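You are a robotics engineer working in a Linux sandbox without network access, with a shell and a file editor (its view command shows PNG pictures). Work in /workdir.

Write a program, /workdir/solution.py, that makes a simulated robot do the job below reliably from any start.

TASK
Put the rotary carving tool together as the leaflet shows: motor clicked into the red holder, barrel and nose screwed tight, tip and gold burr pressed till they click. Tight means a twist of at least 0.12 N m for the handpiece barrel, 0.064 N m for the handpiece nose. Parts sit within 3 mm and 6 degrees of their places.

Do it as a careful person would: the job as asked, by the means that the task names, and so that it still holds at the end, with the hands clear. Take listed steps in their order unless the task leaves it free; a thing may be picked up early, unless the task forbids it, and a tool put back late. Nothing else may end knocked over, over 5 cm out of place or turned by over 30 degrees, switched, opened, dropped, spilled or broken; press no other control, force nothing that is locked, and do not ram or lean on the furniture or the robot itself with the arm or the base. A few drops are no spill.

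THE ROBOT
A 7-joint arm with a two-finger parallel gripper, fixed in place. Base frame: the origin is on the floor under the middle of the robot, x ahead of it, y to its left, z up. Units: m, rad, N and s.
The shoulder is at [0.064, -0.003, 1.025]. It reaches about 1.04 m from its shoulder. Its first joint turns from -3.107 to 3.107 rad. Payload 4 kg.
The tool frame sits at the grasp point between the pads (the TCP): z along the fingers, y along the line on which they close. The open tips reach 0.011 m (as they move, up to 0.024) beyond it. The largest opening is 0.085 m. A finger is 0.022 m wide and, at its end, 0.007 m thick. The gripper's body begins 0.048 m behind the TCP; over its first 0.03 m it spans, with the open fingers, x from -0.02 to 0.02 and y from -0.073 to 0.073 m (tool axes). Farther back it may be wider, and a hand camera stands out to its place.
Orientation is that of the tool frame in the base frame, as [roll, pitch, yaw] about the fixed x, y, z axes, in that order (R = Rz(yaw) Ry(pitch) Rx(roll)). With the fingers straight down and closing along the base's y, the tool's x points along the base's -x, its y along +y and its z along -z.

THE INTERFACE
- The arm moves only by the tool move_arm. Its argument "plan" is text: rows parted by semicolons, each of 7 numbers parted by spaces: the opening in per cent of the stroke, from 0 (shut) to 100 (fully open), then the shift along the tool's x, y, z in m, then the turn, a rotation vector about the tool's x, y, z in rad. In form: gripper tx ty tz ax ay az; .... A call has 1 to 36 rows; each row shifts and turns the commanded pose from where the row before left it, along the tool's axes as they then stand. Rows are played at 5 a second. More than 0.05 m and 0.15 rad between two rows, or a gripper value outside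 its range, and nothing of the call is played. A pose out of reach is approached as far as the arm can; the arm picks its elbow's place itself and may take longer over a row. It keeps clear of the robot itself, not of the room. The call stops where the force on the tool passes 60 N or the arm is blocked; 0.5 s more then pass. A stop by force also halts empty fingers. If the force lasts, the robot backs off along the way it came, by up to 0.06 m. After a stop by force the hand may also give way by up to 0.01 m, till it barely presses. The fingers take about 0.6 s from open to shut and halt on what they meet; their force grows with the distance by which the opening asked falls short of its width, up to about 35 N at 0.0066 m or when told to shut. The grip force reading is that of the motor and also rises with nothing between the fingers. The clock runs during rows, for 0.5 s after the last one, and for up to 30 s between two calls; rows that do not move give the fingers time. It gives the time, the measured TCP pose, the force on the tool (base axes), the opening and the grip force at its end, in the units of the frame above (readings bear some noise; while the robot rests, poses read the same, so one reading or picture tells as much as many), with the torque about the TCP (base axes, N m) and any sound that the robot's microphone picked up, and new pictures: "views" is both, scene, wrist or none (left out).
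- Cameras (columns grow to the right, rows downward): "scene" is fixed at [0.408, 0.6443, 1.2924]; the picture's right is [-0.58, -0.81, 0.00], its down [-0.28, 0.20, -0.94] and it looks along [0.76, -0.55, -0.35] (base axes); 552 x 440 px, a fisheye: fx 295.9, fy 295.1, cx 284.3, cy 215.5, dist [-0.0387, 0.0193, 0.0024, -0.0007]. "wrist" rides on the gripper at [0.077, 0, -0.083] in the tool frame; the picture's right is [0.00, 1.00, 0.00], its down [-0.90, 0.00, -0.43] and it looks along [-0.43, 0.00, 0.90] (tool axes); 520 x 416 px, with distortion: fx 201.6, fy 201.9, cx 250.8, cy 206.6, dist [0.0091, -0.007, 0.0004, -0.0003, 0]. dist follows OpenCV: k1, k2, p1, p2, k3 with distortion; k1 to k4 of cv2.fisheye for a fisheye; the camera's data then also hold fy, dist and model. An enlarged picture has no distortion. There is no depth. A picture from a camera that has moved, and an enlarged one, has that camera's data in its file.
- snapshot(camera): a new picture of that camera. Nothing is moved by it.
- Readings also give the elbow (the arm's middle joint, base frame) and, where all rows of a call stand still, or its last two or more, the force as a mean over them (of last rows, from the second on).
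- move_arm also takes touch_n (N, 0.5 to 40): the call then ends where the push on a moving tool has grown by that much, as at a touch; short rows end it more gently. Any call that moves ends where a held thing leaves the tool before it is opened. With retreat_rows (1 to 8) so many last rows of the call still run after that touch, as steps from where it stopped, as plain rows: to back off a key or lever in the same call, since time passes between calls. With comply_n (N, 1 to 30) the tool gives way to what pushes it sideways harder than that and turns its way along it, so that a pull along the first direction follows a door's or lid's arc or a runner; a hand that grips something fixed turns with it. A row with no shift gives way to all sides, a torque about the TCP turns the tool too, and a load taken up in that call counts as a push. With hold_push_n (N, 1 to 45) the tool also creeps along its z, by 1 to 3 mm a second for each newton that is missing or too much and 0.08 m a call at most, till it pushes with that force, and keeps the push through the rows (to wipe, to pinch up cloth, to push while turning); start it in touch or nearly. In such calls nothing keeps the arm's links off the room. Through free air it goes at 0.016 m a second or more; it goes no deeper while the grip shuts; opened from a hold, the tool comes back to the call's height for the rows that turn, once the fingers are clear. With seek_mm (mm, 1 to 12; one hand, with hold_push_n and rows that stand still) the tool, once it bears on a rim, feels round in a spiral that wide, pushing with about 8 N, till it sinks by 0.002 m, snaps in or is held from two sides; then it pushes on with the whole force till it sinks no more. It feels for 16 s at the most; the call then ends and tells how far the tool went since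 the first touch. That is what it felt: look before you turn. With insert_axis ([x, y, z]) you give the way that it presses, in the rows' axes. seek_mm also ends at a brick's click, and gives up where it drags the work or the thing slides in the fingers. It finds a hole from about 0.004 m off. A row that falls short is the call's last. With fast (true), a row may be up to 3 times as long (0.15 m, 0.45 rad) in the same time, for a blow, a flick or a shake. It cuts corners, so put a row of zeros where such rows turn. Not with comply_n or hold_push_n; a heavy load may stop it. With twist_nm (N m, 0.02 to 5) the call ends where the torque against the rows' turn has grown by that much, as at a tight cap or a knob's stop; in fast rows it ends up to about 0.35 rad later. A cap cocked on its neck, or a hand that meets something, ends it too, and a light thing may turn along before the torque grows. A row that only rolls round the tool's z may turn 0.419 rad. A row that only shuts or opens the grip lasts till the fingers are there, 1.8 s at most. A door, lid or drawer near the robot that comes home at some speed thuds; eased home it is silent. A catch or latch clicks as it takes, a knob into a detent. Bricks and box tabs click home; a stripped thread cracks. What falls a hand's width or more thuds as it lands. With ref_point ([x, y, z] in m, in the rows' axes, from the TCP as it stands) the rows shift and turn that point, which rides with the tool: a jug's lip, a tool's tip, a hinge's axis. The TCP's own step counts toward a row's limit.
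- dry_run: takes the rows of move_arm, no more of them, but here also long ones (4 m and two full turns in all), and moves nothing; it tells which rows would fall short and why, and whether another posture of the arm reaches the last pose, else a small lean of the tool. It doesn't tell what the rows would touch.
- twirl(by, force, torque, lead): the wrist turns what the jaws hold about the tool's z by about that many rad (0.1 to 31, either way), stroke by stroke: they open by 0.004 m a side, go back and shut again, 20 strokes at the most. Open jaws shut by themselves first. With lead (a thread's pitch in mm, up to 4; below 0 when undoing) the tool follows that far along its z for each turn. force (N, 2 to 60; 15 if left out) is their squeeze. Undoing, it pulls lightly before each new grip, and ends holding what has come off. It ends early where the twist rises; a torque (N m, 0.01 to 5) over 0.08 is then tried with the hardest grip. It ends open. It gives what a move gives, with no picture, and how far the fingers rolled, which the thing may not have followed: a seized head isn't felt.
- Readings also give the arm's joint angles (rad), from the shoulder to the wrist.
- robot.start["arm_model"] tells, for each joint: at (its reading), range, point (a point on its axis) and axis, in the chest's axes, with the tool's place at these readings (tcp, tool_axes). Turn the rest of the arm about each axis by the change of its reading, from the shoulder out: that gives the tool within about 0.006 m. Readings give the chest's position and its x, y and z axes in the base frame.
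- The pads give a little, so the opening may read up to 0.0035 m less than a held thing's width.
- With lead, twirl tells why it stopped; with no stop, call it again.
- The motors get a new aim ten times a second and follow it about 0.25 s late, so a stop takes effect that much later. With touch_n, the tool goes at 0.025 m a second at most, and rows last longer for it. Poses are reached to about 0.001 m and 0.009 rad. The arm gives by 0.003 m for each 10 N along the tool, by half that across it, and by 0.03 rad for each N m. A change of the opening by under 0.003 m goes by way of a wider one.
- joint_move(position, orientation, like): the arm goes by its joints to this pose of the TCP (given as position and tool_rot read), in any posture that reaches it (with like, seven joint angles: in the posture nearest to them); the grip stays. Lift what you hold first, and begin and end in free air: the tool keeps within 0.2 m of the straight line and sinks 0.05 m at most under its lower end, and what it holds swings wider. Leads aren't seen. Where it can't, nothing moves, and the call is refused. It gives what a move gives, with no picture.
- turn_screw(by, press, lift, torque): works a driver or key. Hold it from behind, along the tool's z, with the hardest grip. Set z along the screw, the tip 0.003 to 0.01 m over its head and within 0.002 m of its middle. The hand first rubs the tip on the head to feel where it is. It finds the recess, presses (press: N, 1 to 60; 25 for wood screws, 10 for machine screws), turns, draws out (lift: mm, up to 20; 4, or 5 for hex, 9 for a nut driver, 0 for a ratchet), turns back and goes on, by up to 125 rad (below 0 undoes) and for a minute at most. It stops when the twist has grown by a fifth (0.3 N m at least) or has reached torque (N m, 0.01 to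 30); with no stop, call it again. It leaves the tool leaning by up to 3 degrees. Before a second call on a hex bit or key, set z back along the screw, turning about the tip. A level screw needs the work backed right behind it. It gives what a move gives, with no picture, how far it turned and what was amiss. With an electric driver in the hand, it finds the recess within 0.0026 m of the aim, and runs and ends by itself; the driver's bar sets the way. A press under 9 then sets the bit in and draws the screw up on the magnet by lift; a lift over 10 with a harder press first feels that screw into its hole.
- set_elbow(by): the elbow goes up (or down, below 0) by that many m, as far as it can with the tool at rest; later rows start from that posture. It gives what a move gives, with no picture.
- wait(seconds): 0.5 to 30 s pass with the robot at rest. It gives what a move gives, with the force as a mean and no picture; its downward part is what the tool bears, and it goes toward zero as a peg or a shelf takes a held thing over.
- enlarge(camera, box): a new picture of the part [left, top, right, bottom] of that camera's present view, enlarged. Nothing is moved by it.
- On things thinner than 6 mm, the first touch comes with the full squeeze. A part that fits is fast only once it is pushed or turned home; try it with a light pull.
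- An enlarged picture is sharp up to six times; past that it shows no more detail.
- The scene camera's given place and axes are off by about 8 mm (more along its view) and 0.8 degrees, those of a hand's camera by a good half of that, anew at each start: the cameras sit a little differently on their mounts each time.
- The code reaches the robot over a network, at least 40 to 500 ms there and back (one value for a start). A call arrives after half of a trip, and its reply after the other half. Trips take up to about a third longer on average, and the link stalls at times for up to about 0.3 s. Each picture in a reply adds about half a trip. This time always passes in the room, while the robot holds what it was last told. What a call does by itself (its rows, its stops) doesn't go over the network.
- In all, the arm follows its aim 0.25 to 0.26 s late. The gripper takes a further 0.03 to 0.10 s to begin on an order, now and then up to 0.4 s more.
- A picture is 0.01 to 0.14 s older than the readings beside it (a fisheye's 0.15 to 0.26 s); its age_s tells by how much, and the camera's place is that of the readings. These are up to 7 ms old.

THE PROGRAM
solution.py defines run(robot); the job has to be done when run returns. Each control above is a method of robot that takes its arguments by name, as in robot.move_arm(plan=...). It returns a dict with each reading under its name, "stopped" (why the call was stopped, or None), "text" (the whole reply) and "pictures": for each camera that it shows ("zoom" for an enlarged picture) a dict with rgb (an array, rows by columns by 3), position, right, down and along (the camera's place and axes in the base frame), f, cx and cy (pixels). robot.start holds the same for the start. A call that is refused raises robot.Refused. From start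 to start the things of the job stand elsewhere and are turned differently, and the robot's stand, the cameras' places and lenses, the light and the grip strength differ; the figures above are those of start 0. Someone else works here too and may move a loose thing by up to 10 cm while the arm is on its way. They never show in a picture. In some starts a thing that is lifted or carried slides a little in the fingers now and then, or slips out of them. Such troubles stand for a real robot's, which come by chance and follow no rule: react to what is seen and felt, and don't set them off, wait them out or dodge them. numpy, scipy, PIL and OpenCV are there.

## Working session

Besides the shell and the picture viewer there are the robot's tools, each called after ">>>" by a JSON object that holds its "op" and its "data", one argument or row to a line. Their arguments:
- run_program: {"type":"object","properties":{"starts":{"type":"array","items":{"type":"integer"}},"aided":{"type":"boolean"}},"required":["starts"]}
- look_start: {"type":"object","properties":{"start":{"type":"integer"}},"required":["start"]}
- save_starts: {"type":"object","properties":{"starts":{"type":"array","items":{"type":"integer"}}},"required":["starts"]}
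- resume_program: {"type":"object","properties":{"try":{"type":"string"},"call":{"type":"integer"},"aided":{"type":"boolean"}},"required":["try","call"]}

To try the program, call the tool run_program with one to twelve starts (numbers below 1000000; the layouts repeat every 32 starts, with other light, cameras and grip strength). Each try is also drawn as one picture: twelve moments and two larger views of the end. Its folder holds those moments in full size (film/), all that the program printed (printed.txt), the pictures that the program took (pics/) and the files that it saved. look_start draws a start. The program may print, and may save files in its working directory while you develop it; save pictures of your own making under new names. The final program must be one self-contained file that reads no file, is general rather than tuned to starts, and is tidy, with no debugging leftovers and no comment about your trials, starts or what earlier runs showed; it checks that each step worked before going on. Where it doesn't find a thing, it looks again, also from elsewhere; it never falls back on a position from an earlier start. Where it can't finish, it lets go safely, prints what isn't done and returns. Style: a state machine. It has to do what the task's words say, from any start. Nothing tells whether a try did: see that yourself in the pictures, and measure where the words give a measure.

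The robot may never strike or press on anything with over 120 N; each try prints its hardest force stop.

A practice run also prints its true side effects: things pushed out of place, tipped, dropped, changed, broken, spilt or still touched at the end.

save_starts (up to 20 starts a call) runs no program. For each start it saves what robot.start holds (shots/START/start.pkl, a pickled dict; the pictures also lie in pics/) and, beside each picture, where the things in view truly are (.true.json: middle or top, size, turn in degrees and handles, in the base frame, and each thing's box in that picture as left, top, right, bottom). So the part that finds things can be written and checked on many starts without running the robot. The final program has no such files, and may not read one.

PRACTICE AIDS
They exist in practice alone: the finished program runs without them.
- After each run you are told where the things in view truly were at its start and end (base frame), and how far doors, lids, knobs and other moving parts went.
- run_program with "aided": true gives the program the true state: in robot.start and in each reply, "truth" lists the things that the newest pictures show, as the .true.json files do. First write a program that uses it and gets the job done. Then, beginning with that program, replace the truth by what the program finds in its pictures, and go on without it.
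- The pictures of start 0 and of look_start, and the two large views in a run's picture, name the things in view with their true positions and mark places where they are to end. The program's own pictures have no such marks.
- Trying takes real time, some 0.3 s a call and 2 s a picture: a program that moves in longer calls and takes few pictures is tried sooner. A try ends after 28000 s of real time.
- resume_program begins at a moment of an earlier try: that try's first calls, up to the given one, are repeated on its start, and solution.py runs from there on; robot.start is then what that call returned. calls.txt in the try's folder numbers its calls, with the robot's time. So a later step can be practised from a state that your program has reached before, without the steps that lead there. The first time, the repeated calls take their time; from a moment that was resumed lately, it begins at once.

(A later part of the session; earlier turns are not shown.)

```bash
cd /workdir && cat src/f_find.py src/g_scene.py
```

```text
# ---------------------------------------------------------------- finding things

CELL = 0.048                # side of the squares in which the table is searched


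def upright(point, yaw=0.0):
    return Pose(point, turn([0, 0, yaw]))


def red_patches(view):
    """Guesses at the holder's place, one for each lone red patch, by its direction and size."""
    rgb = cv2.GaussianBlur(view.rgb, (0, 0), 1).astype(float)
    red = ((rgb[..., 0] - rgb[..., 1]) / (rgb.sum(2) + 10) > 0.13).astype(np.uint8)
    _, _, stats, middles = cv2.connectedComponentsWithStats(red)
    guesses = []
    for (_, _, width, height, area), middle in zip(stats[1:], middles[1:]):
        ray = view.ray(middle)
        depth = view.focal * math.sqrt(0.0045 * (abs(ray[2]) + 0.2) / area)
        if 0.2 < depth < 0.9 and area > 0.35 * width * height and ray[2] < 0:
            guesses.append(view.camera.p + depth * ray)
    return sorted(guesses, key=lambda point: np.linalg.norm(point - view.camera.p))


def match_holder(view, guess):
    """The holder's pose near a guess that is rough along the line of sight, and its score."""
    sight = unit(guess - view.camera.p)
    axes = turn(swing(UP, sight)).T
    offsets = grid(span(12 * MM, 2 * MM), span(12 * MM, 2 * MM), span(0.09, 0.018)) @ axes
    guesses = [upright(guess - 0.015 * UP, yaw) for yaw in np.arange(0, math.pi, 0.07)]
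    pose, _ = search(HOLDER, [view], guesses, offsets, 1.6 * MM)
    pose = refine(HOLDER, [view], pose, [0.03, 0.03, 0.03, 0, 0, 0.1], (2.0, 1.5, 1.0, 0.7))
    return pose, agreement(HOLDER, [view], pose, slack=0.8 * MM)


def fit_mount(views, mount, holder):
    """Fit the camera's mount and the holder's pose to views of the holder from several sides."""
    shifts = grid(span(27 * MM, 1.8 * MM), span(27 * MM, 1.8 * MM), span(20 * MM, 10 * MM))
    placed = []
    for view in views:
        guesses = [holder.turned(UP * angle) for angle in span(0.05, 0.05)]
        pose, _ = search(HOLDER, [view], guesses, shifts @ view.camera.R.T, 1.4 * MM)
        placed.append(refine(HOLDER, [view], pose, [0.01] * 3 + [0.02] * 3, (1.5, 1.0, 0.6, 0.4)))

    def unpack(x):
        return mount * Pose(x[:3], turn(x[3:6])), holder.turned(UP * x[9]).shifted(x[6:9])

    def residuals(x):
        trial_mount, trial = unpack(x)
        errors = []
        for view, points, found, normal, weight in matches:
            view.camera = view.tool * trial_mount
            errors.append(((view.project(trial.apply(points)) - found) * normal).sum(1) * weight)
        return np.concatenate(errors)

    x = np.zeros(10)
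    for reach in (0.4, 0.8, 0.5):
        matches = []
        for view, pose in zip(views, placed):
            points, tangents = visible_edges(HOLDER, pose, view)
            pixels = max(1.5, reach * MM / view.pixel_size(pose.p))
            matches.append((view, pose.local(points), *view.snap(points, tangents, pixels)))
        x = solve(residuals, np.array([0.006] * 3 + [0.01] * 3 + [0.03] * 4), x, 12)
        residuals(x)
        placed = [unpack(x)[1]] * len(views)
    return unpack(x)


def colour_fit(shape, views, pose, level):
    """Share of the shape's tell-tale bands that have their colour, against the table's."""
    votes = []
    for view in views:
        table = np.median(view.colours(circle_edge(pose.p * [1, 1, 0] + level * UP, 0.05, 24)[0]), axis=0)
        toward = unit(pose.local(view.camera.p) * [1, 1, 0])
        for colour, radius, height in shape.marks:
            points = pose.apply([turn(UP * a) @ toward * radius + height * UP for a in (-0.6, 0, 0.6)])
            for red, green, blue in view.colours(points)[view.shows(points)] / (table + 1):
                votes.append({'dark': blue < 0.9, 'light': blue > 0.55,
                              'cream': red > 1.15 * blue and red > 0.9,
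                              'gold': red > 1.7 * blue}[colour])
    return np.mean(votes) if votes else 1.0


def candidates(shape, views, cells, floor, count=6):
    """The likeliest places of a standing part in square cells of the table, as (pose, score)."""
    offsets = grid(span(CELL / 2, 2.4 * MM), span(CELL / 2, 2.4 * MM), [0])
    rough = [search(shape, views, [cell], offsets @ cell.R.T, 1.7 * MM, floor) for cell in cells]
    fine = grid(span(3 * MM, 0.75 * MM), span(3 * MM, 0.75 * MM), [0])
    found = []
    for pose, _ in sorted(rough, key=lambda item: -item[1])[:count]:
        pose, _ = search(shape, views, [pose], fine, 0.8 * MM, floor)
        pose = refine(shape, views, pose, [2 * MM, 2 * MM, 0, 0, 0, 0], (1.2, 0.8), floor=floor)
        found.append((pose, agreement(shape, views, pose, floor, 0.8 * MM)))
    return found


def between_pads(held):
    """A pose in the tool frame, set straight and centred as the closing pads leave it."""
    axis = unit(held.axis * [1, 0, 1])
    return Pose(held.p * [1, 0, 1], turn(swing(held.axis, axis)) @ held.R)


def fit_held(shape, views, expected):
    """The pose of the part in the fingers, which may have slid or swung there, and its score.

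    Pictures tell little about depth, so a slide is believed only if it fits clearly better.
    """
    tool = views[0].tool
    pivot = tool.apply(UP * (finger_reach(views[0].width) - PAD_PIVOT))
    slides = np.arange(-7 * MM, 0.02, 0.7 * MM)

    def fit(across, along, swung, sigmas, prior=None):
        guesses = [expected.turned(tool.R[:, 1] * angle, pivot) for angle in span(swung, 0.015)]
        offsets = grid(span(across, 0.7 * MM), span(0.5 * MM, 0.5 * MM), along)
        pose, _ = search(shape, views, guesses, offsets @ tool.R.T, 0.6 * MM)
        pose = refine(shape, views, pose, [*sigmas, 0.01, 0.03, 0.03], axes=tool.R, prior=prior, pivot=pivot)
        return pose, agreement(shape, views, pose)

    best = fit(0, [0], 0.03, (0.05 * MM, MM, 0.05 * MM), expected)
    for across, swung, freedom, gain in ((0, 0.03, 0.1 * MM, 0.03), (7 * MM, 0.33, MM, 0.06)):
        if best[1] < 0.55 or not across:
            other = fit(across, slides, swung, (freedom, MM, MM))
            best = other if other[1] > best[1] + gain else best
    return best


def fit_on_stack(part, view, seat):
    """The part's pose on the axis of its seat, at whatever height it rests, and its score."""
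    floor = seat.p[2] + part.sunk
    heights = np.arange(-3 * MM, part.entry - part.seat + 3 * MM, 0.4 * MM)
    offsets = grid(span(0.4 * MM, 0.4 * MM), span(0.4 * MM, 0.4 * MM), heights)
    pose, _ = search(part.shape, [view], [seat], offsets, 0.5 * MM, floor)
    centred = seat.shifted(UP * (pose.p[2] - seat.p[2]))
    sideways = np.cross(UP, unit((view.camera.p - seat.p) * [1, 1, 0]))
    pose = refine(part.shape, [view], pose, [0.03 * MM, MM, 2 * MM, 0.01, 0.003, 0], (0.8, 0.5, 0.35),
                  np.stack([np.cross(sideways, UP), sideways, UP], 1), floor, centred)
    return pose, agreement(part.shape, [view], pose, floor)


class Scene:
    """Where the holder, the leaflet, the block and the parts are."""

    DEPTH, WIDTH = 0.24, 0.288      # half sizes of the searched area around the holder
    FOUND = 0.2                     # least score of a part in a survey

    def __init__(self, holder, shoulder):
        self.holder = holder
        self.table = holder.p[2]
        away = holder.R[:, 1] * np.sign(holder.R[:, 1] @ (holder.p - shoulder))
        self.frame = upright(holder.p, math.atan2(away[1], away[0]))
        self.leaflet = self.frame * Pose([0.17, 0, 0])
        self.block = None
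        self.places = {}
        self.built = {}
        self.doubts = []        # (part, point) where a close look did not show the part

    def lift(self, height):
        """Correct the height of everything."""
        self.table += height
        for pose in (self.holder, self.frame, self.leaflet, self.block, *self.places.values()):
            if pose:
                pose.p[2] += height

    def area(self):
        return self.frame.apply(grid([-self.DEPTH, self.DEPTH], [-self.WIDTH, self.WIDTH], [0, 0.05]))

    def on_axis(self, height):
        return self.holder.shifted(UP * height)

    def stack_top(self):
        return self.table + max([HOLDER.height] + [p.seat + p.shape.height for p in self.built])

    def floor(self, part):
        """Below this height the block hides the part where it is stored."""
        return self.table + BLOCK.height + MM if part.stored else -math.inf

    def find_leaflet(self, views):
        offsets = grid(span(0.08, 2.5 * MM), span(0.07, 2.5 * MM), [0]) @ self.frame.R.T
        guesses = [(self.frame * Pose([0.21, 0, 0])).turned(UP * a) for a in span(0.21, 0.014)]
        pose, score = search(LEAFLET, views, guesses, offsets, 2.5 * MM)
        if score > self.FOUND:
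            self.leaflet = pose
        return score

    def find_block(self, views, hole):
        offsets = grid(span(4 * MM, MM), span(4 * MM, MM), [0])
        guesses = [upright([hole[0], hole[1], self.table], yaw) * Pose([BLOCK_PITCH, 0, 0])
                   for yaw in np.arange(0, 2 * math.pi, 0.03)]
        self.block, score = search(BLOCK, views, guesses, offsets, 1.5 * MM)
        return score

    def table_share(self, views, point, radius):
        """How much of a circle around the point has the colour that the table has around the holder."""
        shares = [0.0]
        for view in views:
            around = circle_edge(self.holder.p, 0.075, 48)[0]
            points = circle_edge(np.array([point[0], point[1], self.table]), radius, 24)[0]
            ratio = np.log((view.colours(points) + 5) / (np.median(view.colours(around), axis=0) + 5))
            alike = (np.ptp(ratio, axis=1) < 0.22) & (np.abs(ratio.mean(1)) < 0.6)
            shares.append(np.mean(alike & view.shows(points)))
        return max(shares)

    def is_open_table(self, views, point):
        beside_plate = (np.abs(self.holder.local(point)[:2]) > np.abs(PLATE.corner[:2]) + 2 * MM).any()
        before, along = self.leaflet.local(point)[:2]
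        return (beside_plate and (before < 0 or abs(along) > LEAFLET.side[1] / 2)
                and self.table_share(views, point, 0.035) > 0.2)

    def update(self, views):
        """Find the leaflet, every loose part and the block anew."""
        self.find_leaflet(views)
        options = []
        for part in (part for part in PARTS if part not in self.built):
            cells = [self.frame * Pose(middle)
                     for middle in grid(span(self.DEPTH, CELL), span(self.WIDTH, CELL), [part.stored])]
            for pose, score in candidates(part.shape, views, cells, self.floor(part)):
                score *= 0.5 + 0.5 * colour_fit(part.shape, views, pose, self.table)
                if score > self.FOUND and self.is_open_table(views, pose.p):
                    score *= 0.6 ** sum(other is part and np.linalg.norm(point - pose.p) < 0.015
                                        for other, point in self.doubts)
                    options.append((score, part, pose))
        self.options = options
        self.places = {}
        for _, part, pose in sorted(options, key=lambda option: -option[0]):
            if part not in self.places and all(
                    np.linalg.norm((pose.p - there.p)[:2]) > part.shape.radius + other.shape.radius
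                    for other, there in self.places.items()):
                self.places[part] = pose
        for part, pose in self.places.items():
            if part.stored:
                self.find_block(views, pose.p)
                break

    def obstacles(self, skip, stack=True):
        """Points on everything but the part `skip`, with or without the holder and what is in it."""
        things = [(PLATE, self.holder), (LEAFLET, self.leaflet)]
        things += [(part.shape, pose) for part, pose in self.places.items() if part is not skip]
        if stack:
            things += [(HOLDER, self.holder)] + [(part.shape, pose) for part, pose in self.built.items()]
        if self.block:
            things += [(BLOCK, self.block), (TAPER_BURR, self.block)]
        return np.concatenate([pose.apply(shape.surface()) for shape, pose in things])


# ---------------------------------------------------------------- choosing hand poses

def grasp_pose(part, place, yaw, lean):
    """Tool pose that holds the standing part at its grip height."""
    R = hand_down(yaw, lean)
    aside = float(np.clip(0.025 * lean, -6 * MM, 6 * MM))      # toward the pads' lower corner
    height = part.grip + PAD_PIVOT * math.cos(lean) + (0.011 - abs(aside)) * abs(math.sin(lean))
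    return Pose(place.apply(UP * height) - R @ [aside, 0, finger_reach(part.width) - PAD_PIVOT], R)


def clearance(pose, opening, obstacles):
    """Least distance between the hand and the obstacles on the way straight down to the pose."""
    near = obstacles[np.linalg.norm((obstacles - pose.p)[:, :2], axis=1) < 0.25]
    boxes = np.concatenate([hand_boxes(opening), WRIST_BOXES])
    return min(box_distance(boxes, pose.local(near - UP * rise)).min(initial=1.0) for rise in (0, 0.025, 0.05))


def choose(arm, poses, opening, obstacles, rise):
    """Index of the pose that is in reach, also `rise` higher, clear, upright and soon reached."""
    options = [(2 * np.linalg.norm(split_hand(pose.R)[1]) + 0.04 * abs(arm.roll_at(pose)[1]), k)
               for k, pose in enumerate(poses)
               if arm.reaches(pose) and arm.reaches(pose.shifted(UP * rise))]
    best = (math.inf, None)
    for cost, k in sorted(options):
        if cost >= best[0]:
            break
        gap = clearance(poses[k], opening, obstacles)
        if gap > 2 * MM:
            best = min(best, (cost + 100 * max(0.0, 0.016 - gap), k))
    return best[1]
```

```bash
cd /workdir && cat src/h_job.py; cat dev/hook.py dev/mk.sh
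```

```text
# ---------------------------------------------------------------- the state machine

class Trouble(Exception):
    """The job cannot go on."""


class Job:
    """Each state is a method that does its work, checks it and returns the next state."""

    CLEAR = 0.10            # height over the table above which nothing loose stands
    SLACK = 0.016           # how much wider than a part the fingers come down
    SEEN = 0.27             # least score of a part in a close-up
    HOME = 2 * MM           # a part this near to its seat is home

    def __init__(self, robot):
        self.robot = robot
        self.arm = Arm(robot)
        self.eye = Eye(robot, self.arm)
        self.holder = None
        self.scene = None
        self.touched = False    # whether the height of the scene has been felt
        self.part = PARTS[0]
        self.stance = None      # yaw and lean of the planned grasp
        self.views = []         # close-ups of the part where it stands
        self.held = None        # the part's pose in the tool frame
        self.origin = None      # where the held part stood
        self.fast = False       # whether the part has clicked or come tight
        self.tries = collections.Counter()

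    def run(self):
        state = self.find_holder
        try:
            while state:
                state = state()
        except (Trouble, self.robot.Refused) as trouble:
            self.give_up(trouble)

    def count(self, what, limit):
        """Note one more attempt at something for the present part; returns the earlier ones."""
        self.tries[self.part, what] += 1
        if self.tries[self.part, what] > limit:
            raise Trouble(f'could not {what} ({self.part.name})')
        return self.tries[self.part, what] - 1

    # -- moving about

    def hang(self):
        """How far the fingers or the held part reach below the TCP."""
        foot = (self.arm.tool.R @ self.held.p)[2] if self.held else 0.0
        return max(0.028, -foot)

    def travel(self, goal):
        """Go up, over everything on the table and down to the goal."""
        arm = self.arm
        clear = self.scene.table + self.CLEAR + self.hang()
        height = max(clear, self.scene.stack_top() + 0.012 + self.hang(), goal.p[2])
        legs = [arm.within_reach(Pose(arm.tool.p, arm.aim), level) for level in (clear, height)
                if level > arm.tool.p[2] + 3 * MM]
        legs.append(arm.within_reach(goal, height))
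        return all(arm.move(leg) for leg in legs) and arm.move(goal, step=0.025, rest=4)

    def viewpoint(self, point, height, yaw, lean=0.0, aside=0.0, below=0.0):
        """The reachable pose nearest to this way of looking at the point."""
        poses = (self.eye.pose_to_see(point, height, yaw + change, lean + more, aside, below)
                 for more in (0, 0.15, 0.3) for change in sorted(span(1.5, 0.1), key=abs))
        pose = next(filter(self.arm.reaches, poses), None)
        if pose is None:
            raise Trouble('a place to look from is out of reach')
        return pose

    # -- the part at hand

    def shape(self):
        return KEYED_MOTOR if self.part.shape is MOTOR else self.part.shape

    def look_at(self, pose, margin):
        shape = self.part.shape
        return self.eye.close_up(pose.apply([UP * 0, UP * shape.height]), shape.radius + margin)

    def look_at_ends(self, pose):
        """A close-up of each end of a long part, or one of a short part."""
        shape = self.part.shape
        if shape.height < 0.04:
            return [self.look_at(pose, 0.012)]
        return [self.eye.close_up(pose.apply([UP * low, UP * (low + 0.015)]), shape.radius + 0.008)
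                for low in (0.0, shape.height - 0.015)]

    def locate(self, views, place, within):
        """Fit the part near the place where it is thought to stand."""
        shape, floor = self.shape(), self.scene.floor(self.part)
        yaws = span(math.pi / 6, 0.04) if shape is KEYED_MOTOR else [0]
        offsets = grid(span(within, 0.6 * MM), span(within, 0.6 * MM), [0])
        pose, _ = search(shape, views, [place.turned(UP * yaw) for yaw in yaws], offsets, 0.6 * MM, floor)
        tilt = 0.03 if self.part.stored else 0
        pose = refine(shape, views, pose, [2 * MM, 2 * MM, 0, tilt, tilt, 0.05], floor=floor)
        return pose, agreement(shape, views, pose, floor)

    def is_holding(self):
        return -3.8 * MM < self.arm.width - self.part.width < 2 * MM

    def tool_for(self, pose):
        """Tool poses that put the held part at the pose, for the turns about its axis that fit."""
        step = math.pi / 3 if self.part.shape is MOTOR else math.pi / 24
        return [pose.turned(UP * yaw) * self.held.inverse() for yaw in np.arange(0, 2 * math.pi - 0.01, step)]

    def nearest_tool_for(self, pose):
        return min(self.tool_for(pose), key=lambda tool: np.linalg.norm(turn_vector(tool.R @ self.arm.aim.T)))

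    def depth(self):
        """How far the held part's foot is above its seat."""
        return self.arm.tool.apply(self.held.p)[2] - self.scene.table - self.part.seat

    def lower(self, force):
        """Push the held part down till it rests; tells whether that is on its seat or thread."""
        for _ in range(6):
            before = self.depth()
            self.arm.push(force, 1.2 + (before - self.part.play) / 0.016)
            if self.depth() < self.part.play + 0.7 * MM or before - self.depth() < MM:
                break
        return self.depth() < self.part.play + self.HOME

    def let_go(self, opening):
        self.arm.push(1, 1.2)
        self.arm.grip(opening)
        self.held = None

    # -- states: getting to know the scene

    def find_holder(self):
        arm = self.arm
        for bearing, reach in ((0, 0.42), (0.3, 0.48), (-0.3, 0.48), (0.9, 0.42), (-0.9, 0.42)):
            point = arm.shoulder + upright([0, 0, 0], bearing).apply([reach, 0, 0.07])
            arm.move(Pose(point, hand_down(bearing - 0.35)), rest=4)
            for guess in red_patches(self.eye.close_up(arm.tool.p, 1.0))[:4]:
                self.holder, score = match_holder(self.eye.close_up(guess, 0.075), guess)
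                if score > 0.5:
                    return self.calibrate
        raise Trouble('the red holder is not to be seen')

    def calibrate(self):
        """Find the camera's true mount from looks at the holder from all round."""
        self.count('calibrate the camera', 2)
        middle = self.holder.p + 0.02 * UP
        views = []
        for yaw, lean, height, aside in ((-0.9, 0, 0.19, 0.6), (-0.5, 0, 0.19, -0.6), (-0.5, 0.3, 0.13, 0),
                                         (-1.7, 0, 0.13, 0), (-3.0, -0.25, 0.14, 0), (-4.5, 0, 0.13, 0),
                                         (-5.6, 0, 0.23, 0)):
            self.arm.move(self.viewpoint(middle, self.holder.p[2] + height,
                                         self.arm.bearing(middle) + yaw, lean, aside), rest=4)
            views.append(self.eye.close_up(middle, 0.058))
        mount, holder = fit_mount(views, self.eye.mount, self.holder)
        if np.median([agreement(HOLDER, [view], holder) for view in views]) < 0.5:
            return self.find_holder
        self.eye.mount = mount
        self.scene = Scene(holder, self.arm.shoulder)
        return self.survey

    def survey(self):
        """Find all loose things; each further survey for a part looks from other sides."""
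        scene, arm = self.scene, self.arm
        attempt = self.count('find the part', 8)
        arm.opening = STROKE
        views = []
        for yaw in ((0.4, -0.4), (-0.9, 0.9), (-0.2, -1.6))[attempt % 3]:
            self.travel(self.viewpoint(scene.holder.p, scene.table + 0.31, scene.frame.yaw + yaw, 0.15, 0, 0.35))
            views.append(self.eye.mosaic(scene.area(), 2.8))
        scene.update(views)
        if self.part not in scene.places:
            return self.survey
        return self.approach if self.touched else self.touch

    def touch(self):
        """Feel the holder's top, since pictures leave the camera's height a little open."""
        scene, arm = self.scene, self.arm
        self.touched = True
        arm.opening = 0.029
        top = scene.on_axis(HOLDER.height).p
        poses = [Pose(top + UP * (finger_reach(arm.opening) + 8 * MM), hand_down(yaw))
                 for yaw in np.arange(0, 2 * math.pi, 0.13)]
        best = choose(arm, poses, arm.opening, scene.obstacles(None, stack=False), 0.06)
        if best is not None and self.travel(poses[best]):
            arm.push(4, 2.4)
            error = arm.tool.p[2] - finger_reach(arm.width) - top[2]
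            if arm.force[2] > 1.5 and abs(error) < 3 * MM:
                scene.lift(error)
                self.eye.mount = self.eye.mount.shifted(-UP * error)
        return self.approach

    # -- states: fetching a part

    def approach(self):
        """Hover over the part in a stance that is clear of the rest, and look closely."""
        part, scene, arm = self.part, self.scene, self.arm
        self.count('get near the part', 10)
        if part not in scene.places:
            return self.survey
        place, opening = scene.places[part], part.width + self.SLACK
        stances = grid(np.arange(0, 2 * math.pi, 0.13), span(0.48, 0.08))
        poses = [grasp_pose(part, place, *stance) for stance in stances]
        rise = max(0.0, scene.table + self.CLEAR - place.p[2])
        best = choose(arm, poses, opening, scene.obstacles(part), rise)
        if best is None:
            return self.survey
        self.stance = stances[best]
        arm.opening = max(opening, arm.opening) if arm.tool.p[2] < scene.stack_top() + 0.03 else opening
        if not self.travel(poses[best].shifted(UP * max(rise - part.grip, part.shape.height - part.grip + 0.015))):
            return self.survey
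        self.views = [self.look_at(place, 0.022)]
        scene.places[part], score = self.locate(self.views, place, 0.009)
        if score < self.SEEN or colour_fit(part.shape, self.views, scene.places[part], scene.table) < 0.4:
            scene.doubts.append((part, place.p))
            return self.survey
        return self.grasp

    def grasp(self):
        part, scene, arm = self.part, self.scene, self.arm
        self.count('grasp the part', 7)
        goal = grasp_pose(part, scene.places[part], *self.stance)
        arm.opening = part.width + self.SLACK
        arm.move(goal.shifted(UP * (arm.tool.p[2] - goal.p[2])))
        if not arm.move(goal.shifted(UP * 3 * MM), step=0.005, rest=3, touch_n=4):
            return self.survey
        view = self.look_at(scene.places[part], 0.008)
        place, _ = self.locate(self.views + [view], scene.places[part], 1.2 * MM)
        if agreement(part.shape, [view], place, scene.floor(part)) < self.SEEN:
            return self.survey
        arm.settle(grasp_pose(part, place, *self.stance), tolerance=0.6 * MM)
        arm.grip(0.0)
        if not self.is_holding():
            arm.grip(part.width + self.SLACK)
            return self.survey
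        place = arm.tool * between_pads(arm.tool.inverse() * place)
        place, _ = self.locate([self.look_at(place, 0.008)], place, 1.2 * MM)
        self.held = arm.tool.inverse() * place
        self.origin = scene.places.pop(part)
        return self.carry

    def carry(self):
        part, scene, arm = self.part, self.scene, self.arm
        self.count('carry the part', 8)
        arm.shift(UP * 0.025, step=0.006)
        poses = self.tool_for(scene.on_axis(part.seat))
        rise = part.entry - part.seat + 0.012
        best = choose(arm, poses, part.width + self.SLACK, scene.obstacles(part, stack=False), rise)
        if best is None:
            raise Trouble(f'the hand cannot get the {part.name} to the holder')
        arrived = self.is_holding() and self.travel(poses[best].shifted(UP * rise))
        if not self.is_holding():
            return self.recover
        return self.align if arrived else self.carry

    # -- states: fitting a part

    def align(self):
        """Measure how the part sits in the fingers and bring it into line with its seat."""
        part, scene, arm = self.part, self.scene, self.arm
        attempt = self.count('line the part up', 12)
        expected = arm.tool * self.held
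        pose, score = fit_held(self.shape(), self.look_at_ends(expected), expected)
        if not self.is_holding():
            return self.recover
        if score < self.SEEN:
            arm.shift(UP * 0.01, rest=3)
            return self.put_back if attempt % 3 == 2 else self.align
        self.held = arm.tool.inverse() * pose
        arm.settle(self.nearest_tool_for(scene.on_axis(part.entry + 3 * MM)), self.held.p)
        return self.insert if self.is_holding() else self.recover

    def insert(self):
        part, arm = self.part, self.arm
        attempt = self.count('get the part in', 6)
        arm.heard = ''
        home = self.lower(6)
        if not home and attempt >= 1 and self.is_holding():
            arm.push(10, 1.0, seek_mm=3)
            home = self.lower(10)
        if not self.is_holding():
            return self.recover
        if not home:
            arm.shift(UP * (part.entry - part.seat + 0.008 - self.depth()), step=0.006, rest=3)
            return self.align
        self.fast = part.fastening == 'slide'
        return {'click': self.press, 'screw': self.screw, 'slide': self.release}[part.fastening]

    def press(self):
        """Push harder and harder till it clicks; a leaning hand first takes a new, upright hold."""
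        arm = self.arm
        for force in (14, 20, 26, 34):
            slides = self.depth() < -1.5 * MM
            if 'snap' in arm.heard or slides or math.pi - arm.tool.tilt > 0.12:
                break
            arm.push(force, 1.6)
        self.fast = 'snap' in arm.heard
        return self.release

    def screw(self):
        part, scene, arm = self.part, self.scene, self.arm
        self.let_go(part.width + 0.008)
        place = scene.on_axis(part.seat + part.play)
        arm.settle(grasp_pose(part, place, split_hand(arm.aim)[0], 0.0))
        for _ in range(4):
            arm.twirl(by=25, force=20, torque=part.torque, lead=1.0)
            if arm.stopped:
                break
        self.fast = 'rose to the torque' in (arm.stopped or '')
        return self.release

    def release(self):
        if self.held:
            self.let_go(self.part.width + self.SLACK)
        self.arm.opening = 0.06
        self.arm.shift(UP * 0.012, step=0.004, rest=4)
        return self.verify

    def verify(self):
        """Look whether the part is home; if it is on the stack but not fast, take hold of it again."""
        part, scene, arm = self.part, self.scene, self.arm
        self.count('get the part home', 6)
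        seat = scene.on_axis(part.seat)
        pose, score = fit_on_stack(part, self.look_at(seat, 0.012), seat)
        if score < self.SEEN:
            return self.survey
        if not self.fast or pose.p[2] - seat.p[2] > self.HOME:
            arm.opening = part.width + self.SLACK
            arm.settle(grasp_pose(part, pose, split_hand(arm.aim)[0], 0.0))
            arm.grip(0.0)
            self.held = between_pads(arm.tool.inverse() * pose)
            return self.insert
        scene.built[part] = seat
        if part is PARTS[-1]:
            return self.finish
        self.part = PARTS[len(scene.built)]
        return self.approach

    # -- states: troubles and the end

    def recover(self):
        """The part has left the fingers: get clear and look for it."""
        self.held = None
        self.arm.grip(self.part.width + self.SLACK)
        return self.survey

    def put_back(self):
        """Set the held part down where it stood and let go of it."""
        part, arm = self.part, self.arm
        goal = self.nearest_tool_for(self.origin)
        self.travel(goal.shifted(UP * 0.03))
        arm.settle(goal.shifted(UP * 0.025), self.held.p)
        arm.push(3, 3.0)
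        self.let_go(part.width + self.SLACK)
        self.scene.places[part] = self.origin
        return self.approach

    def withdraw(self):
        scene = self.scene
        self.travel(self.viewpoint(scene.holder.p, scene.table + 0.31, scene.frame.yaw - 0.4, 0.15))

    def finish(self):
        self.withdraw()
        print('The carving tool is put together.')

    def give_up(self, trouble):
        done = self.scene.built if self.scene else ()
        print(f'Stopped: {trouble}. Not done:', ', '.join(part.name for part in PARTS if part not in done))
        try:
            if self.held:
                self.put_back()
            if self.scene:
                self.withdraw()
        except (Trouble, self.robot.Refused) as further:
            print(f'The hand could not get clear: {further}')


def run(robot):
    Job(robot).run()


# ---- development hooks
import pickle, time, traceback, zlib
np.set_printoptions(suppress=True, linewidth=200, precision=2)
LOG = []; NOW = {'job': None, 'state': '', 'truth': {}}
TRUE = dict(zip([p.name for p in PARTS], ['handpiece motor', 'drive coupling', 'collet spindle', 'handpiece barrel', 'ribbed lock ring', 'handpiece nose', 'nose tip', 'gold ball burr']))
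def say(*a):
    with open('log.txt', 'a') as f: print(*a, file=f)
_vi = View.__init__
def _view(self, picture, tool, width, mount):
    _vi(self, picture, tool, width, mount); j = NOW['job']; self.id = len(LOG)
    pic = {k: picture[k] for k in ('f', 'cx', 'cy')}; pic['png'] = cv2.imencode('.png', picture['rgb'])[1]
    LOG.append(dict(pic=pic, tool=(tool.p, tool.R), width=width, mount=(mount.p, mount.R), state=NOW['state'], part=j.part.name,
                    held=j.held and (j.held.p, j.held.R), truth=dict(NOW['truth']), fits=[]))
View.__init__ = _view
def _truth(reply):
    for t in reply.get('truth') or []: NOW['truth'][t['name']] = t
_en = Eye.enlarge
def _enlarge(self, middle, zoom):
    size = np.round(self.size / zoom); corner = np.round(np.clip(middle - size / 2, 0, self.size - size))
    r = self.robot.enlarge(camera='wrist', box=[int(v) for v in (*corner, *(corner + size))]); _truth(r); return r['pictures']['zoom']
Eye.enlarge = _enlarge
SH = {id(v): k for k, v in list(globals().items()) if isinstance(v, (Shape, Panel))}
_rf = refine
def refine(shape, views, pose, *a, **k):
    out = _rf(shape, views, pose, *a, **k)
    if NOW['state'] not in ('survey', 'calibrate', 'find_holder'):
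        j = NOW['job']; t = NOW['truth'].get(TRUE[j.part.name]); v = views[-1]; fl = k.get('floor', -math.inf)
        LOG[v.id]['fits'].append((SH.get(id(shape)), out.p, out.R, fl))
        say('      fit', v.id, SH.get(id(shape)), 'moved(tool)', (out.p - pose.p) @ v.tool.R * 1e3, 'tilt', out.axis[:2] * 57.3, 'rel holder', (out.p - j.scene.holder.p) * 1e3, 'score %.2f' % agreement(shape, [v], out, fl),
            *(['| true err', (out.apply(UP * shape.height / 2) - t['centre']) * 1e3, 'tilt', t['tilt'], 'dyaw %.1f' % wrap(math.degrees(out.yaw) - t['yaw'], 60)] if t else []))
    return out
_fh = fit_held
def fit_held(shape, views, expected):
    pose, score = _fh(shape, views, expected); view = views[-1]; j = NOW['job']; t = NOW['truth'].get(TRUE[j.part.name])
    LOG[view.id]['fits'].append((SH.get(id(shape)), pose.p, pose.R, -math.inf))
    d = (pose.p - expected.p) @ view.tool.R * 1e3; r = turn_vector(pose.R @ expected.R.T) @ view.tool.R * 57.3
    say('      HELD', view.id, j.part.name, 'moved', d, 'turned', r, 'score %.2f' % score, *(['true slide', (t['centre'] - expected.apply(UP * shape.height / 2)) @ view.tool.R * 1e3, 'tilt', t['tilt']] if t else []))
    if np.linalg.norm(d) > 1.5: SEQ.append('SLID%.1f' % np.linalg.norm(d))
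    return pose, score
_fs = fit_on_stack
def fit_on_stack(part, view, seat):
    pose, score = _fs(part, view, seat)
    say('      STACK', part.name, (pose.p - seat.p) * 1e3, 'score %.2f' % score, 'fast', NOW['job'].fast)
    return pose, score
_pl = Arm.play
def _play(self, steps, **o):
    p0 = self.tool.p; self.heard, h = '', self.heard
    ok = _pl(self, steps, **o); j = NOW['job']
    if o or self.stopped or self.heard or (j.held and NOW['state'] == 'carry' and abs(self.width - j.part.width) > .002):
        say('      play', len(steps), {k: v for k, v in o.items() if k != 'insert_axis'}, 'went', (self.tool.p - p0) * 1e3, 'F', self.force, 'w %.4f' % self.width,
            *(['foot', (self.tool.apply(j.held.p) - j.scene.on_axis(j.part.seat).p) * 1e3] if j.held else []), self.stopped or '', self.heard)
    self.heard = h + self.heard
    return ok
Arm.play = _play
_tw = Arm.twirl
def _twirl(self, **o):
    p0 = self.tool.p; _tw(self, **o)
    say('      twirl', o, 'went', (self.tool.p - p0) * 1e3, [l for l in self.reply['text'].split('\n') if l.split(':')[0] not in ('position', 'tool_rot', 'grasp_force', 'joint angles', 'elbow', 'chest position', 'chest axes', 'pictures')])
Arm.twirl = _twirl
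_up = Scene.update
def _update(self, views):
    _up(self, views)
    for p in PARTS:
        if p in self.built: continue
        t = NOW['truth'].get(TRUE[p.name]); q = self.places.get(p)
        say('      seen', p.name, q and q.p * 1e3, np.array(sorted([o[0] for o in self.options if o[1] is p])[::-1]), *(['err', (q.apply(UP * p.shape.height / 2) - t['centre']) * 1e3] if t and q else [t and (t['centre'], t['tilt'])]))
    say('      leaflet', self.leaflet.apply([0.0965, 0, 0]) * 1e3, NOW['truth'].get('carving tool leaflet', {}).get('centre'), 'block', self.block and self.block.p * 1e3, NOW['truth'].get('burr block', {}).get('centre'))
Scene.update = _update
def _state(name):
    f = getattr(Job, name)
    def g(self):
        NOW['state'] = name; a = self.arm
        say('%s %s t=%.0f' % (name.upper(), self.part.name, a.reply['t']), 'tool', a.tool.p * 1e3, 'j', np.array(a.reply['joint angles']), 'elb %.2f' % a.reply['elbow'][2], 'w %.4f' % a.width, 'table %.4f' % (self.scene.table if self.scene else 0), *(['stance', self.stance] if name == 'grasp' else []))
        SEQ.append(name[:3] if name != 'approach' else '|' + self.part.name)
        return f(self)
    setattr(Job, name, g)
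SEQ = []
for _n in STATES_ if 'STATES_' in globals() else 'find_holder calibrate touch put_back survey approach grasp carry align insert press screw release verify recover finish set_down turn_over regrip inspect'.split():
    if hasattr(Job, _n): _state(_n)
def run(robot):
    job = NOW['job'] = Job(robot); t0 = time.process_time()
    try: job.run()
    except Exception: say(traceback.format_exc()); print(traceback.format_exc()[-600:])
    print(' '.join(SEQ[4:]).replace('gra car ali ins', '*').replace(' rel ver', '.'), 'cpu %.0f' % (time.process_time() - t0))
    s = job.scene
    pickle.dump(dict(log=LOG, mount=(job.eye.mount.p, job.eye.mount.R), holder=s and (s.holder.p, s.holder.R)), open('d.pkl', 'wb'))
cd /workdir; cat src/[a-h]_*.py > final.py; if [ "$1" = final ]; then cp final.py solution.py; else cat final.py dev/hook.py $@ > solution.py; fi; python3 -c "exec(open('/workdir/solution.py').read())"
```

```bash
cd /workdir && ls runs | tail -30; cat dev/lib.py dev/show.py dev/stat.py; grep -n -A60 "^APPROACH tip" runs/023_start19/log.txt | cut -c1-260 | head -120
```

```text
020_start14
020_start17
020_start2
020_start3
020_start4
020_start5
020_start6
021_start7
022_start10
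022_start11
022_start12
022_start13
022_start15
022_start16
022_start17
022_start18
022_start7
022_start9
023_start11
023_start19
023_start20
023_start21
023_start22
023_start23
023_start24
023_start25
023_start26
023_start27
023_start28
023_start29
import sys,pickle,time,glob,os
ROOT='/workdir/'
for f in sorted(glob.glob(ROOT+'src/[a-h]_*.py')): exec(compile(open(f).read(),f,'exec'))
np.set_printoptions(suppress=True,linewidth=200,precision=3)
NAMES={'handpiece motor':MOTOR,'drive coupling':COUPLING,'collet spindle':SPINDLE,'handpiece barrel':BARREL,'ribbed lock ring':RING,'handpiece nose':NOSE,'nose tip':TIP,'gold ball burr':BURR}
def draw(v,Ps,im=None,col=(0,255,0),sc=1):
    im=cv2.resize(v.rgb,None,fx=sc,fy=sc,interpolation=cv2.INTER_CUBIC) if im is None else im
    for p in (v.project(Ps)+.5)*sc-.5:
        if np.all(np.abs(p)<1e4): cv2.circle(im,(int(p[0]*16),int(p[1]*16)),10,col,-1,cv2.LINE_AA,4)
    return im
def tile(ims,cols,out='/tmp/v.png',sc=1,rot=True):
    h=max(i.shape[0] for i in ims); w=max(i.shape[1] for i in ims)
    o=np.zeros((h*((len(ims)+cols-1)//cols),w*cols,3),np.uint8)
    for k,i in enumerate(ims): o[k//cols*h:k//cols*h+i.shape[0],k%cols*w:k%cols*w+i.shape[1]]=i[::-1,::-1] if rot else i
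    cv2.imwrite(out,cv2.resize(o,None,fx=sc,fy=sc,interpolation=cv2.INTER_AREA)[...,::-1])
def load(run):
    d=[run+'/d.pkl'] if os.path.exists(run) else glob.glob(f'/workdir/runs/{run}/d.pkl') or glob.glob(f'/workdir/runs/{run}*/d.pkl')
    return pickle.load(open(d[0],'rb'))
def mkview(D,i):
    e=D['log'][i]; p=dict(e['pic']); p['rgb']=cv2.imdecode(p['png'],1)
    return View(p,Pose(*e['tool']),e['width'],Pose(*(D['mount'] if e['state']=='calibrate' else e['mount'])))
def bright(im,g=0.7): return np.clip(255*(im/255.)**g,0,255).astype(np.uint8)
exec(open('/workdir/dev/lib.py').read())
D=load(sys.argv[1]); cols=int(sys.argv[2]); sc=float(sys.argv[3]); ims=[]
for a in sys.argv[4:]:
    i=int(a.rstrip('r')); v=mkview(D,i); k=max(1,sc); im=cv2.resize(bright(v.rgb),None,fx=k,fy=k,interpolation=cv2.INTER_CUBIC)
    if not a.endswith('r'):
        for n,p,R,fl in D['log'][i]['fits'][-1:]: draw(v,visible_edges(globals()[n],Pose(p,R),v,fl)[0],im,sc=k)
    ims.append(im)
tile(ims,cols,sc=min(sc,1))
import sys,re,numpy as np
for r in sys.argv[1:]:
    txt=open(r+'/log.txt').read(); out=[]
    for l in txt.split('\n'):
        v=[np.array(x.split(),float) for x in re.findall(r'\[([-\d. e]*)\]',l)] if 'HELD' in l or 'STACK' in l else None
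        if 'HELD' in l and (np.linalg.norm(v[0])>1.2 or (len(v)>2 and np.linalg.norm(v[2])>1.5) or float(re.search(r'score (\S+)',l).group(1))<.42): out.append(l.strip())
        if 'STACK' in l and (abs(v[0][2])>1.3 or 'False' in l or float(re.search(r'score (\S+)',l).group(1))<.35): out.append(l.strip())
        if re.search('left the tool|crack|thud|Traceback|Error|blocked|seek_mm',l): out.append(l.strip()[:210])
    for l in out: print(r.split('_')[-1],re.sub(' +',' ',l))
146:APPROACH tip t=633 tool [678.9 -20.4 893.8] j [-0.09  0.86 -0.12  1.03  0.1   1.24  0.56] elb 1.30 w 0.0604 table 0.7399
147-      fit 50 TIP moved(tool) [ 0.39  0.08 -0.  ] tilt [-0. -0.] rel holder [-159.33  158.68    0.  ] score 0.60 | true err [-0.57 -0.14 -0.14] tilt 0 dyaw -27.1
148-GRASP tip t=640 tool [522.  138.8 863.7] j [ 0.18  0.61 -0.16  1.64  0.12  0.9   0.25] elb 1.37 w 0.0604 table 0.7399 stance [3.77 0.  ]
149-      play 23 {'touch_n': 4} went [ -0.9  -0.7 -95.6] F [ 0.07 -0.1   0.37] w 0.0312  
150-      fit 51 TIP moved(tool) [-0.16  0.14 -0.  ] tilt [-0. -0.] rel holder [-159.38  158.48    0.  ] score 0.66 | true err [-0.62 -0.34 -0.14] tilt 0 dyaw -27.1
151-      fit 52 TIP moved(tool) [-0.07 -0.25  0.  ] tilt [ 0.2  -0.25] rel holder [-159.82  158.36    0.  ] score 0.61 | true err [-0.05 -0.48 -0.14] tilt 0 dyaw -25.2
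152-CARRY tip t=651 tool [520.  138.7 766.1] j [ 0.2   0.78 -0.13  1.72  0.15  0.65  0.22] elb 1.32 w 0.0141 table 0.7399
153-ALIGN tip t=660 tool [679.8 -18.9 946.9] j [-0.08  0.84 -0.13  0.9   0.09  1.41  0.58] elb 1.31 w 0.0141 table 0.7399
154-      fit 53 TIP moved(tool) [ 0.06  0.04 -0.  ] tilt [-0.23  0.05] rel holder [  0.1    0.68 180.81] score 0.64 | true err [-0.16 -0.14 -0.34] tilt 0 dyaw -25.0
155-      fit 53 TIP moved(tool) [ 0.17  0.04 -0.13] tilt [-0.29  0.01] rel holder [  0.19   0.74 180.93] score 0.64 | true err [-0.08 -0.08 -0.22] tilt 0 dyaw -25.0
156-      HELD 53 tip moved [ 0.06  0.04 -0.  ] turned [-0.26  0.17 -0.15] score 0.64 true slide [ 0.25 -0.01 -0.34] tilt 0
157-INSERT tip t=664 tool [679.8 -19.3 938.7] j [-0.08  0.84 -0.13  0.91  0.09  1.4   0.58] elb 1.30 w 0.0141 table 0.7399
158-      play 8 {'hold_push_n': 6} went [ 1.2  0.4 -8.5] F [-0.26  0.14  3.34] w 0.0141 foot [1.3  0.68 4.11]  
159-PRESS tip t=666 tool [681.  -18.9 930.2] j [-0.08  0.85 -0.13  0.93  0.1   1.37  0.58] elb 1.30 w 0.0141 table 0.7399
160-      play 8 {'hold_push_n': 14} went [ 0.   0.  -0.5] F [-1.76 -0.13 12.39] w 0.0141 foot [1.44 0.61 3.61]  
161-      play 8 {'hold_push_n': 20} went [ 0.5 -0.4 -3.4] F [-3.74  0.08 17.27] w 0.0141 foot [2.06 0.23 0.21]  
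162-      play 8 {'hold_push_n': 26} went [-0.2  0.1 -2.2] F [-3.85  0.19 24.12] w 0.0141 foot [ 1.98  0.38 -1.99]  
163-RELEASE tip t=673 tool [681.3 -19.2 924.1] j [-0.09  0.84 -0.13  0.96  0.1   1.33  0.58] elb 1.31 w 0.0141 table 0.7399
164-      play 6 {'hold_push_n': 1} went [-0.7  0.2  0.1] F [0.52 0.46 6.47] w 0.0141 foot [ 0.92  0.65 -1.89]  
165-VERIFY tip t=679 tool [680.4 -19.3 935.8] j [-0.09  0.85 -0.13  0.91  0.09  1.4   0.58] elb 1.31 w 0.0603 table 0.7399
166-      fit 54 TIP moved(tool) [0.24 0.16 0.03] tilt [-0.15  0.11] rel holder [  0.29  -0.4  159.37] score 0.36 | true err [-1.97 -1.21 -3.78] tilt 25 dyaw 4.9
167-      STACK tip [ 0.29 -0.4  -0.63] score 0.36 fast False
168-INSERT tip t=692 tool [680.1 -19.7 925.6] j [-0.08  0.85 -0.12  0.95  0.1   1.35  0.58] elb 1.30 w 0.0139 table 0.7399
169-      play 4 {'hold_push_n': 6} went [ 0.3 -0.1 -0.5] F [-1.07 -0.1   5.02] w 0.0139 foot [ 0.61 -0.34 -1.13]  
170-PRESS tip t=694 tool [680.4 -19.8 925.1] j [-0.08  0.84 -0.12  0.96  0.1   1.34  0.58] elb 1.31 w 0.0139 table 0.7399
171-      play 8 {'hold_push_n': 14} went [-0.1 -0.2 -0.1] F [-3.   -0.07 12.59] w 0.0139 foot [ 0.59 -0.52 -1.23]  
172-      play 8 {'hold_push_n': 20} went [ 0.   0.1 -0.4] F [-4.2  -0.22 18.63] w 0.0139 foot [ 0.74 -0.45 -1.63]  
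173-RELEASE tip t=698 tool [680.3 -19.9 924.6] j [-0.08  0.84 -0.12  0.97  0.1   1.32  0.58] elb 1.31 w 0.0139 table 0.7399
174-      play 6 {'hold_push_n': 1} went [-0.3  0.1  0.4] F [-0.94 -0.14  5.33] w 0.0139 foot [ 0.06 -0.31 -1.23]  
175-VERIFY tip t=704 tool [680.4 -20.3 936.1] j [-0.08  0.84 -0.12  0.93  0.1   1.38  0.58] elb 1.31 w 0.0603 table 0.7399
176-      fit 55 TIP moved(tool) [-0.09  0.12  0.19] tilt [-0.12  0.15] rel holder [  0.39  -0.55 159.61] score 0.35 | true err [-1.86 -1.35 -3.53] tilt 26 dyaw 4.9
177-      STACK tip [ 0.39 -0.55 -0.39] score 0.35 fast False
178-INSERT tip t=718 tool [681.  -19.6 925.4] j [-0.09  0.85 -0.13  0.94  0.09  1.36  0.58] elb 1.30 w 0.0139 table 0.7399
179-      play 4 {'hold_push_n': 6} went [ 0.1 -0.1 -0.4] F [-0.68  0.5   5.43] w 0.0139 foot [ 0.51 -0.4  -0.79]  
180-PRESS tip t=720 tool [681.1 -19.7 925. ] j [-0.09  0.85 -0.13  0.95  0.09  1.35  0.58] elb 1.31 w 0.0139 table 0.7399
181-      play 8 {'hold_push_n': 14} went [ 0.2 -0.1 -0.1] F [-2.7   0.37 12.58] w 0.0139 foot [ 0.78 -0.55 -0.89]  
182-      play 8 {'hold_push_n': 20} went [-0.1  0.  -0.4] F [-4.08  0.64 18.89] w 0.0139 foot [ 0.81 -0.47 -1.3 ]  
183-      play 8 {'hold_push_n': 26} went [-0.1  0.2 -0.4] F [-5.82  0.87 25.33] w 0.0139 foot [ 0.76 -0.29 -1.7 ]  
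184-RELEASE tip t=726 tool [681.1 -19.6 924.1] j [-0.09  0.84 -0.13  0.96  0.09  1.33  0.58] elb 1.30 w 0.0139 table 0.7399
185-      play 6 {'hold_push_n': 1} went [0.1 0.1 0.2] F [-1.37  0.73  6.55] w 0.0139 foot [ 0.47 -0.17 -1.49]  
186-VERIFY tip t=732 tool [680.6 -19.8 936.6] j [-0.09  0.85 -0.13  0.92  0.09  1.39  0.58] elb 1.30 w 0.0603 table 0.7399
187-      fit 56 TIP moved(tool) [-0.31  0.06  0.55] tilt [ 0.15 -0.29] rel holder [  0.17  -0.22 161.25] score 0.35 | true err [-2.06 -1.07 -1.9 ] tilt 26 dyaw 4.9
188-      STACK tip [ 0.17 -0.22  1.25] score 0.35 fast False
189-INSERT tip t=739 tool [679.8 -20.4 927.4] j [-0.08  0.85 -0.12  0.94  0.1   1.36  0.58] elb 1.30 w 0.0139 table 0.7399
190-      play 4 {'hold_push_n': 6} went [ 0.4  0.  -0.4] F [-1.56  0.03  4.92] w 0.0139 foot [ 0.84 -0.43  0.85]  
191-PRESS tip t=740 tool [680.2 -20.4 927. ] j [-0.08  0.85 -0.12  0.94  0.1   1.36  0.58] elb 1.30 w 0.0139 table 0.7399
192-      play 8 {'hold_push_n': 14} went [-0.2 -0.1 -0.7] F [-4.31 -0.21 12.82] w 0.0139 foot [ 0.73 -0.52  0.15]  
193-      play 8 {'hold_push_n': 20} went [-0.2  0.  -0.6] F [-4.86 -0.66 18.27] w 0.0139 foot [ 0.64 -0.54 -0.45]  
194-      play 8 {'hold_push_n': 26} went [ 0.3  0.4 -1.4] F [-6.76 -0.42 24.61] w 0.0139 foot [ 1.01 -0.16 -1.85]  
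195-RELEASE tip t=747 tool [680.1 -20.1 924.3] j [-0.08  0.84 -0.12  0.97  0.1   1.33  0.58] elb 1.30 w 0.0139 table 0.7399
196-      play 6 {'hold_push_n': 1} went [-0.1  0.   0.3] F [-1.62  0.05  6.57] w 0.0139 foot [ 0.51 -0.12 -1.56]  
197-VERIFY tip t=753 tool [679.5 -21.  936.4] j [-0.08  0.84 -0.12  0.92  0.1   1.38  0.58] elb 1.31 w 0.0605 table 0.7399
198-      fit 57 TIP moved(tool) [-0.3   0.08  0.86] tilt [-0.24  0.16] rel holder [  0.19  -0.24 160.94] score 0.34 | true err [-2.07 -2.05 -2.2 ] tilt 27 dyaw 4.9
199-      STACK tip [ 0.19 -0.24  0.94] score 0.34 fast False
200-INSERT tip t=761 tool [680.2 -20.1 926.6] j [-0.09  0.85 -0.13  0.94  0.09  1.35  0.58] elb 1.30 w 0.0141 table 0.7399
201-      play 4 {'hold_push_n': 6} went [ 0.3  0.1 -0.3] F [-1.83  0.16  4.83] w 0.0141 foot [ 0.63 -0.21  0.64]  
202-PRESS tip t=762 tool [680.5 -20.  926.3] j [-0.09  0.85 -0.13  0.95  0.09  1.35  0.58] elb 1.30 w 0.0141 table 0.7399
203-      play 8 {'hold_push_n': 14} went [ 0.1  0.  -0.3] F [-4.04  0.04 12.61] w 0.0141 foot [ 0.86 -0.22  0.34]  
204-      play 8 {'hold_push_n': 20} went [ 0.1 -0.1 -0.6] F [-5.96  0.15 19.09] w 0.0141 foot [ 1.06 -0.31 -0.26]  
205-      play 8 {'hold_push_n': 26} went [ 0.   0.1 -1.3] F [-7.03 -0.03 24.43] w 0.0141 foot [ 1.17 -0.2  -1.56]  
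206-RELEASE tip t=769 tool [680.7 -20.  924.1] j [-0.09  0.84 -0.13  0.97  0.09  1.32  0.58] elb 1.31 w 0.0141 table 0.7399
```

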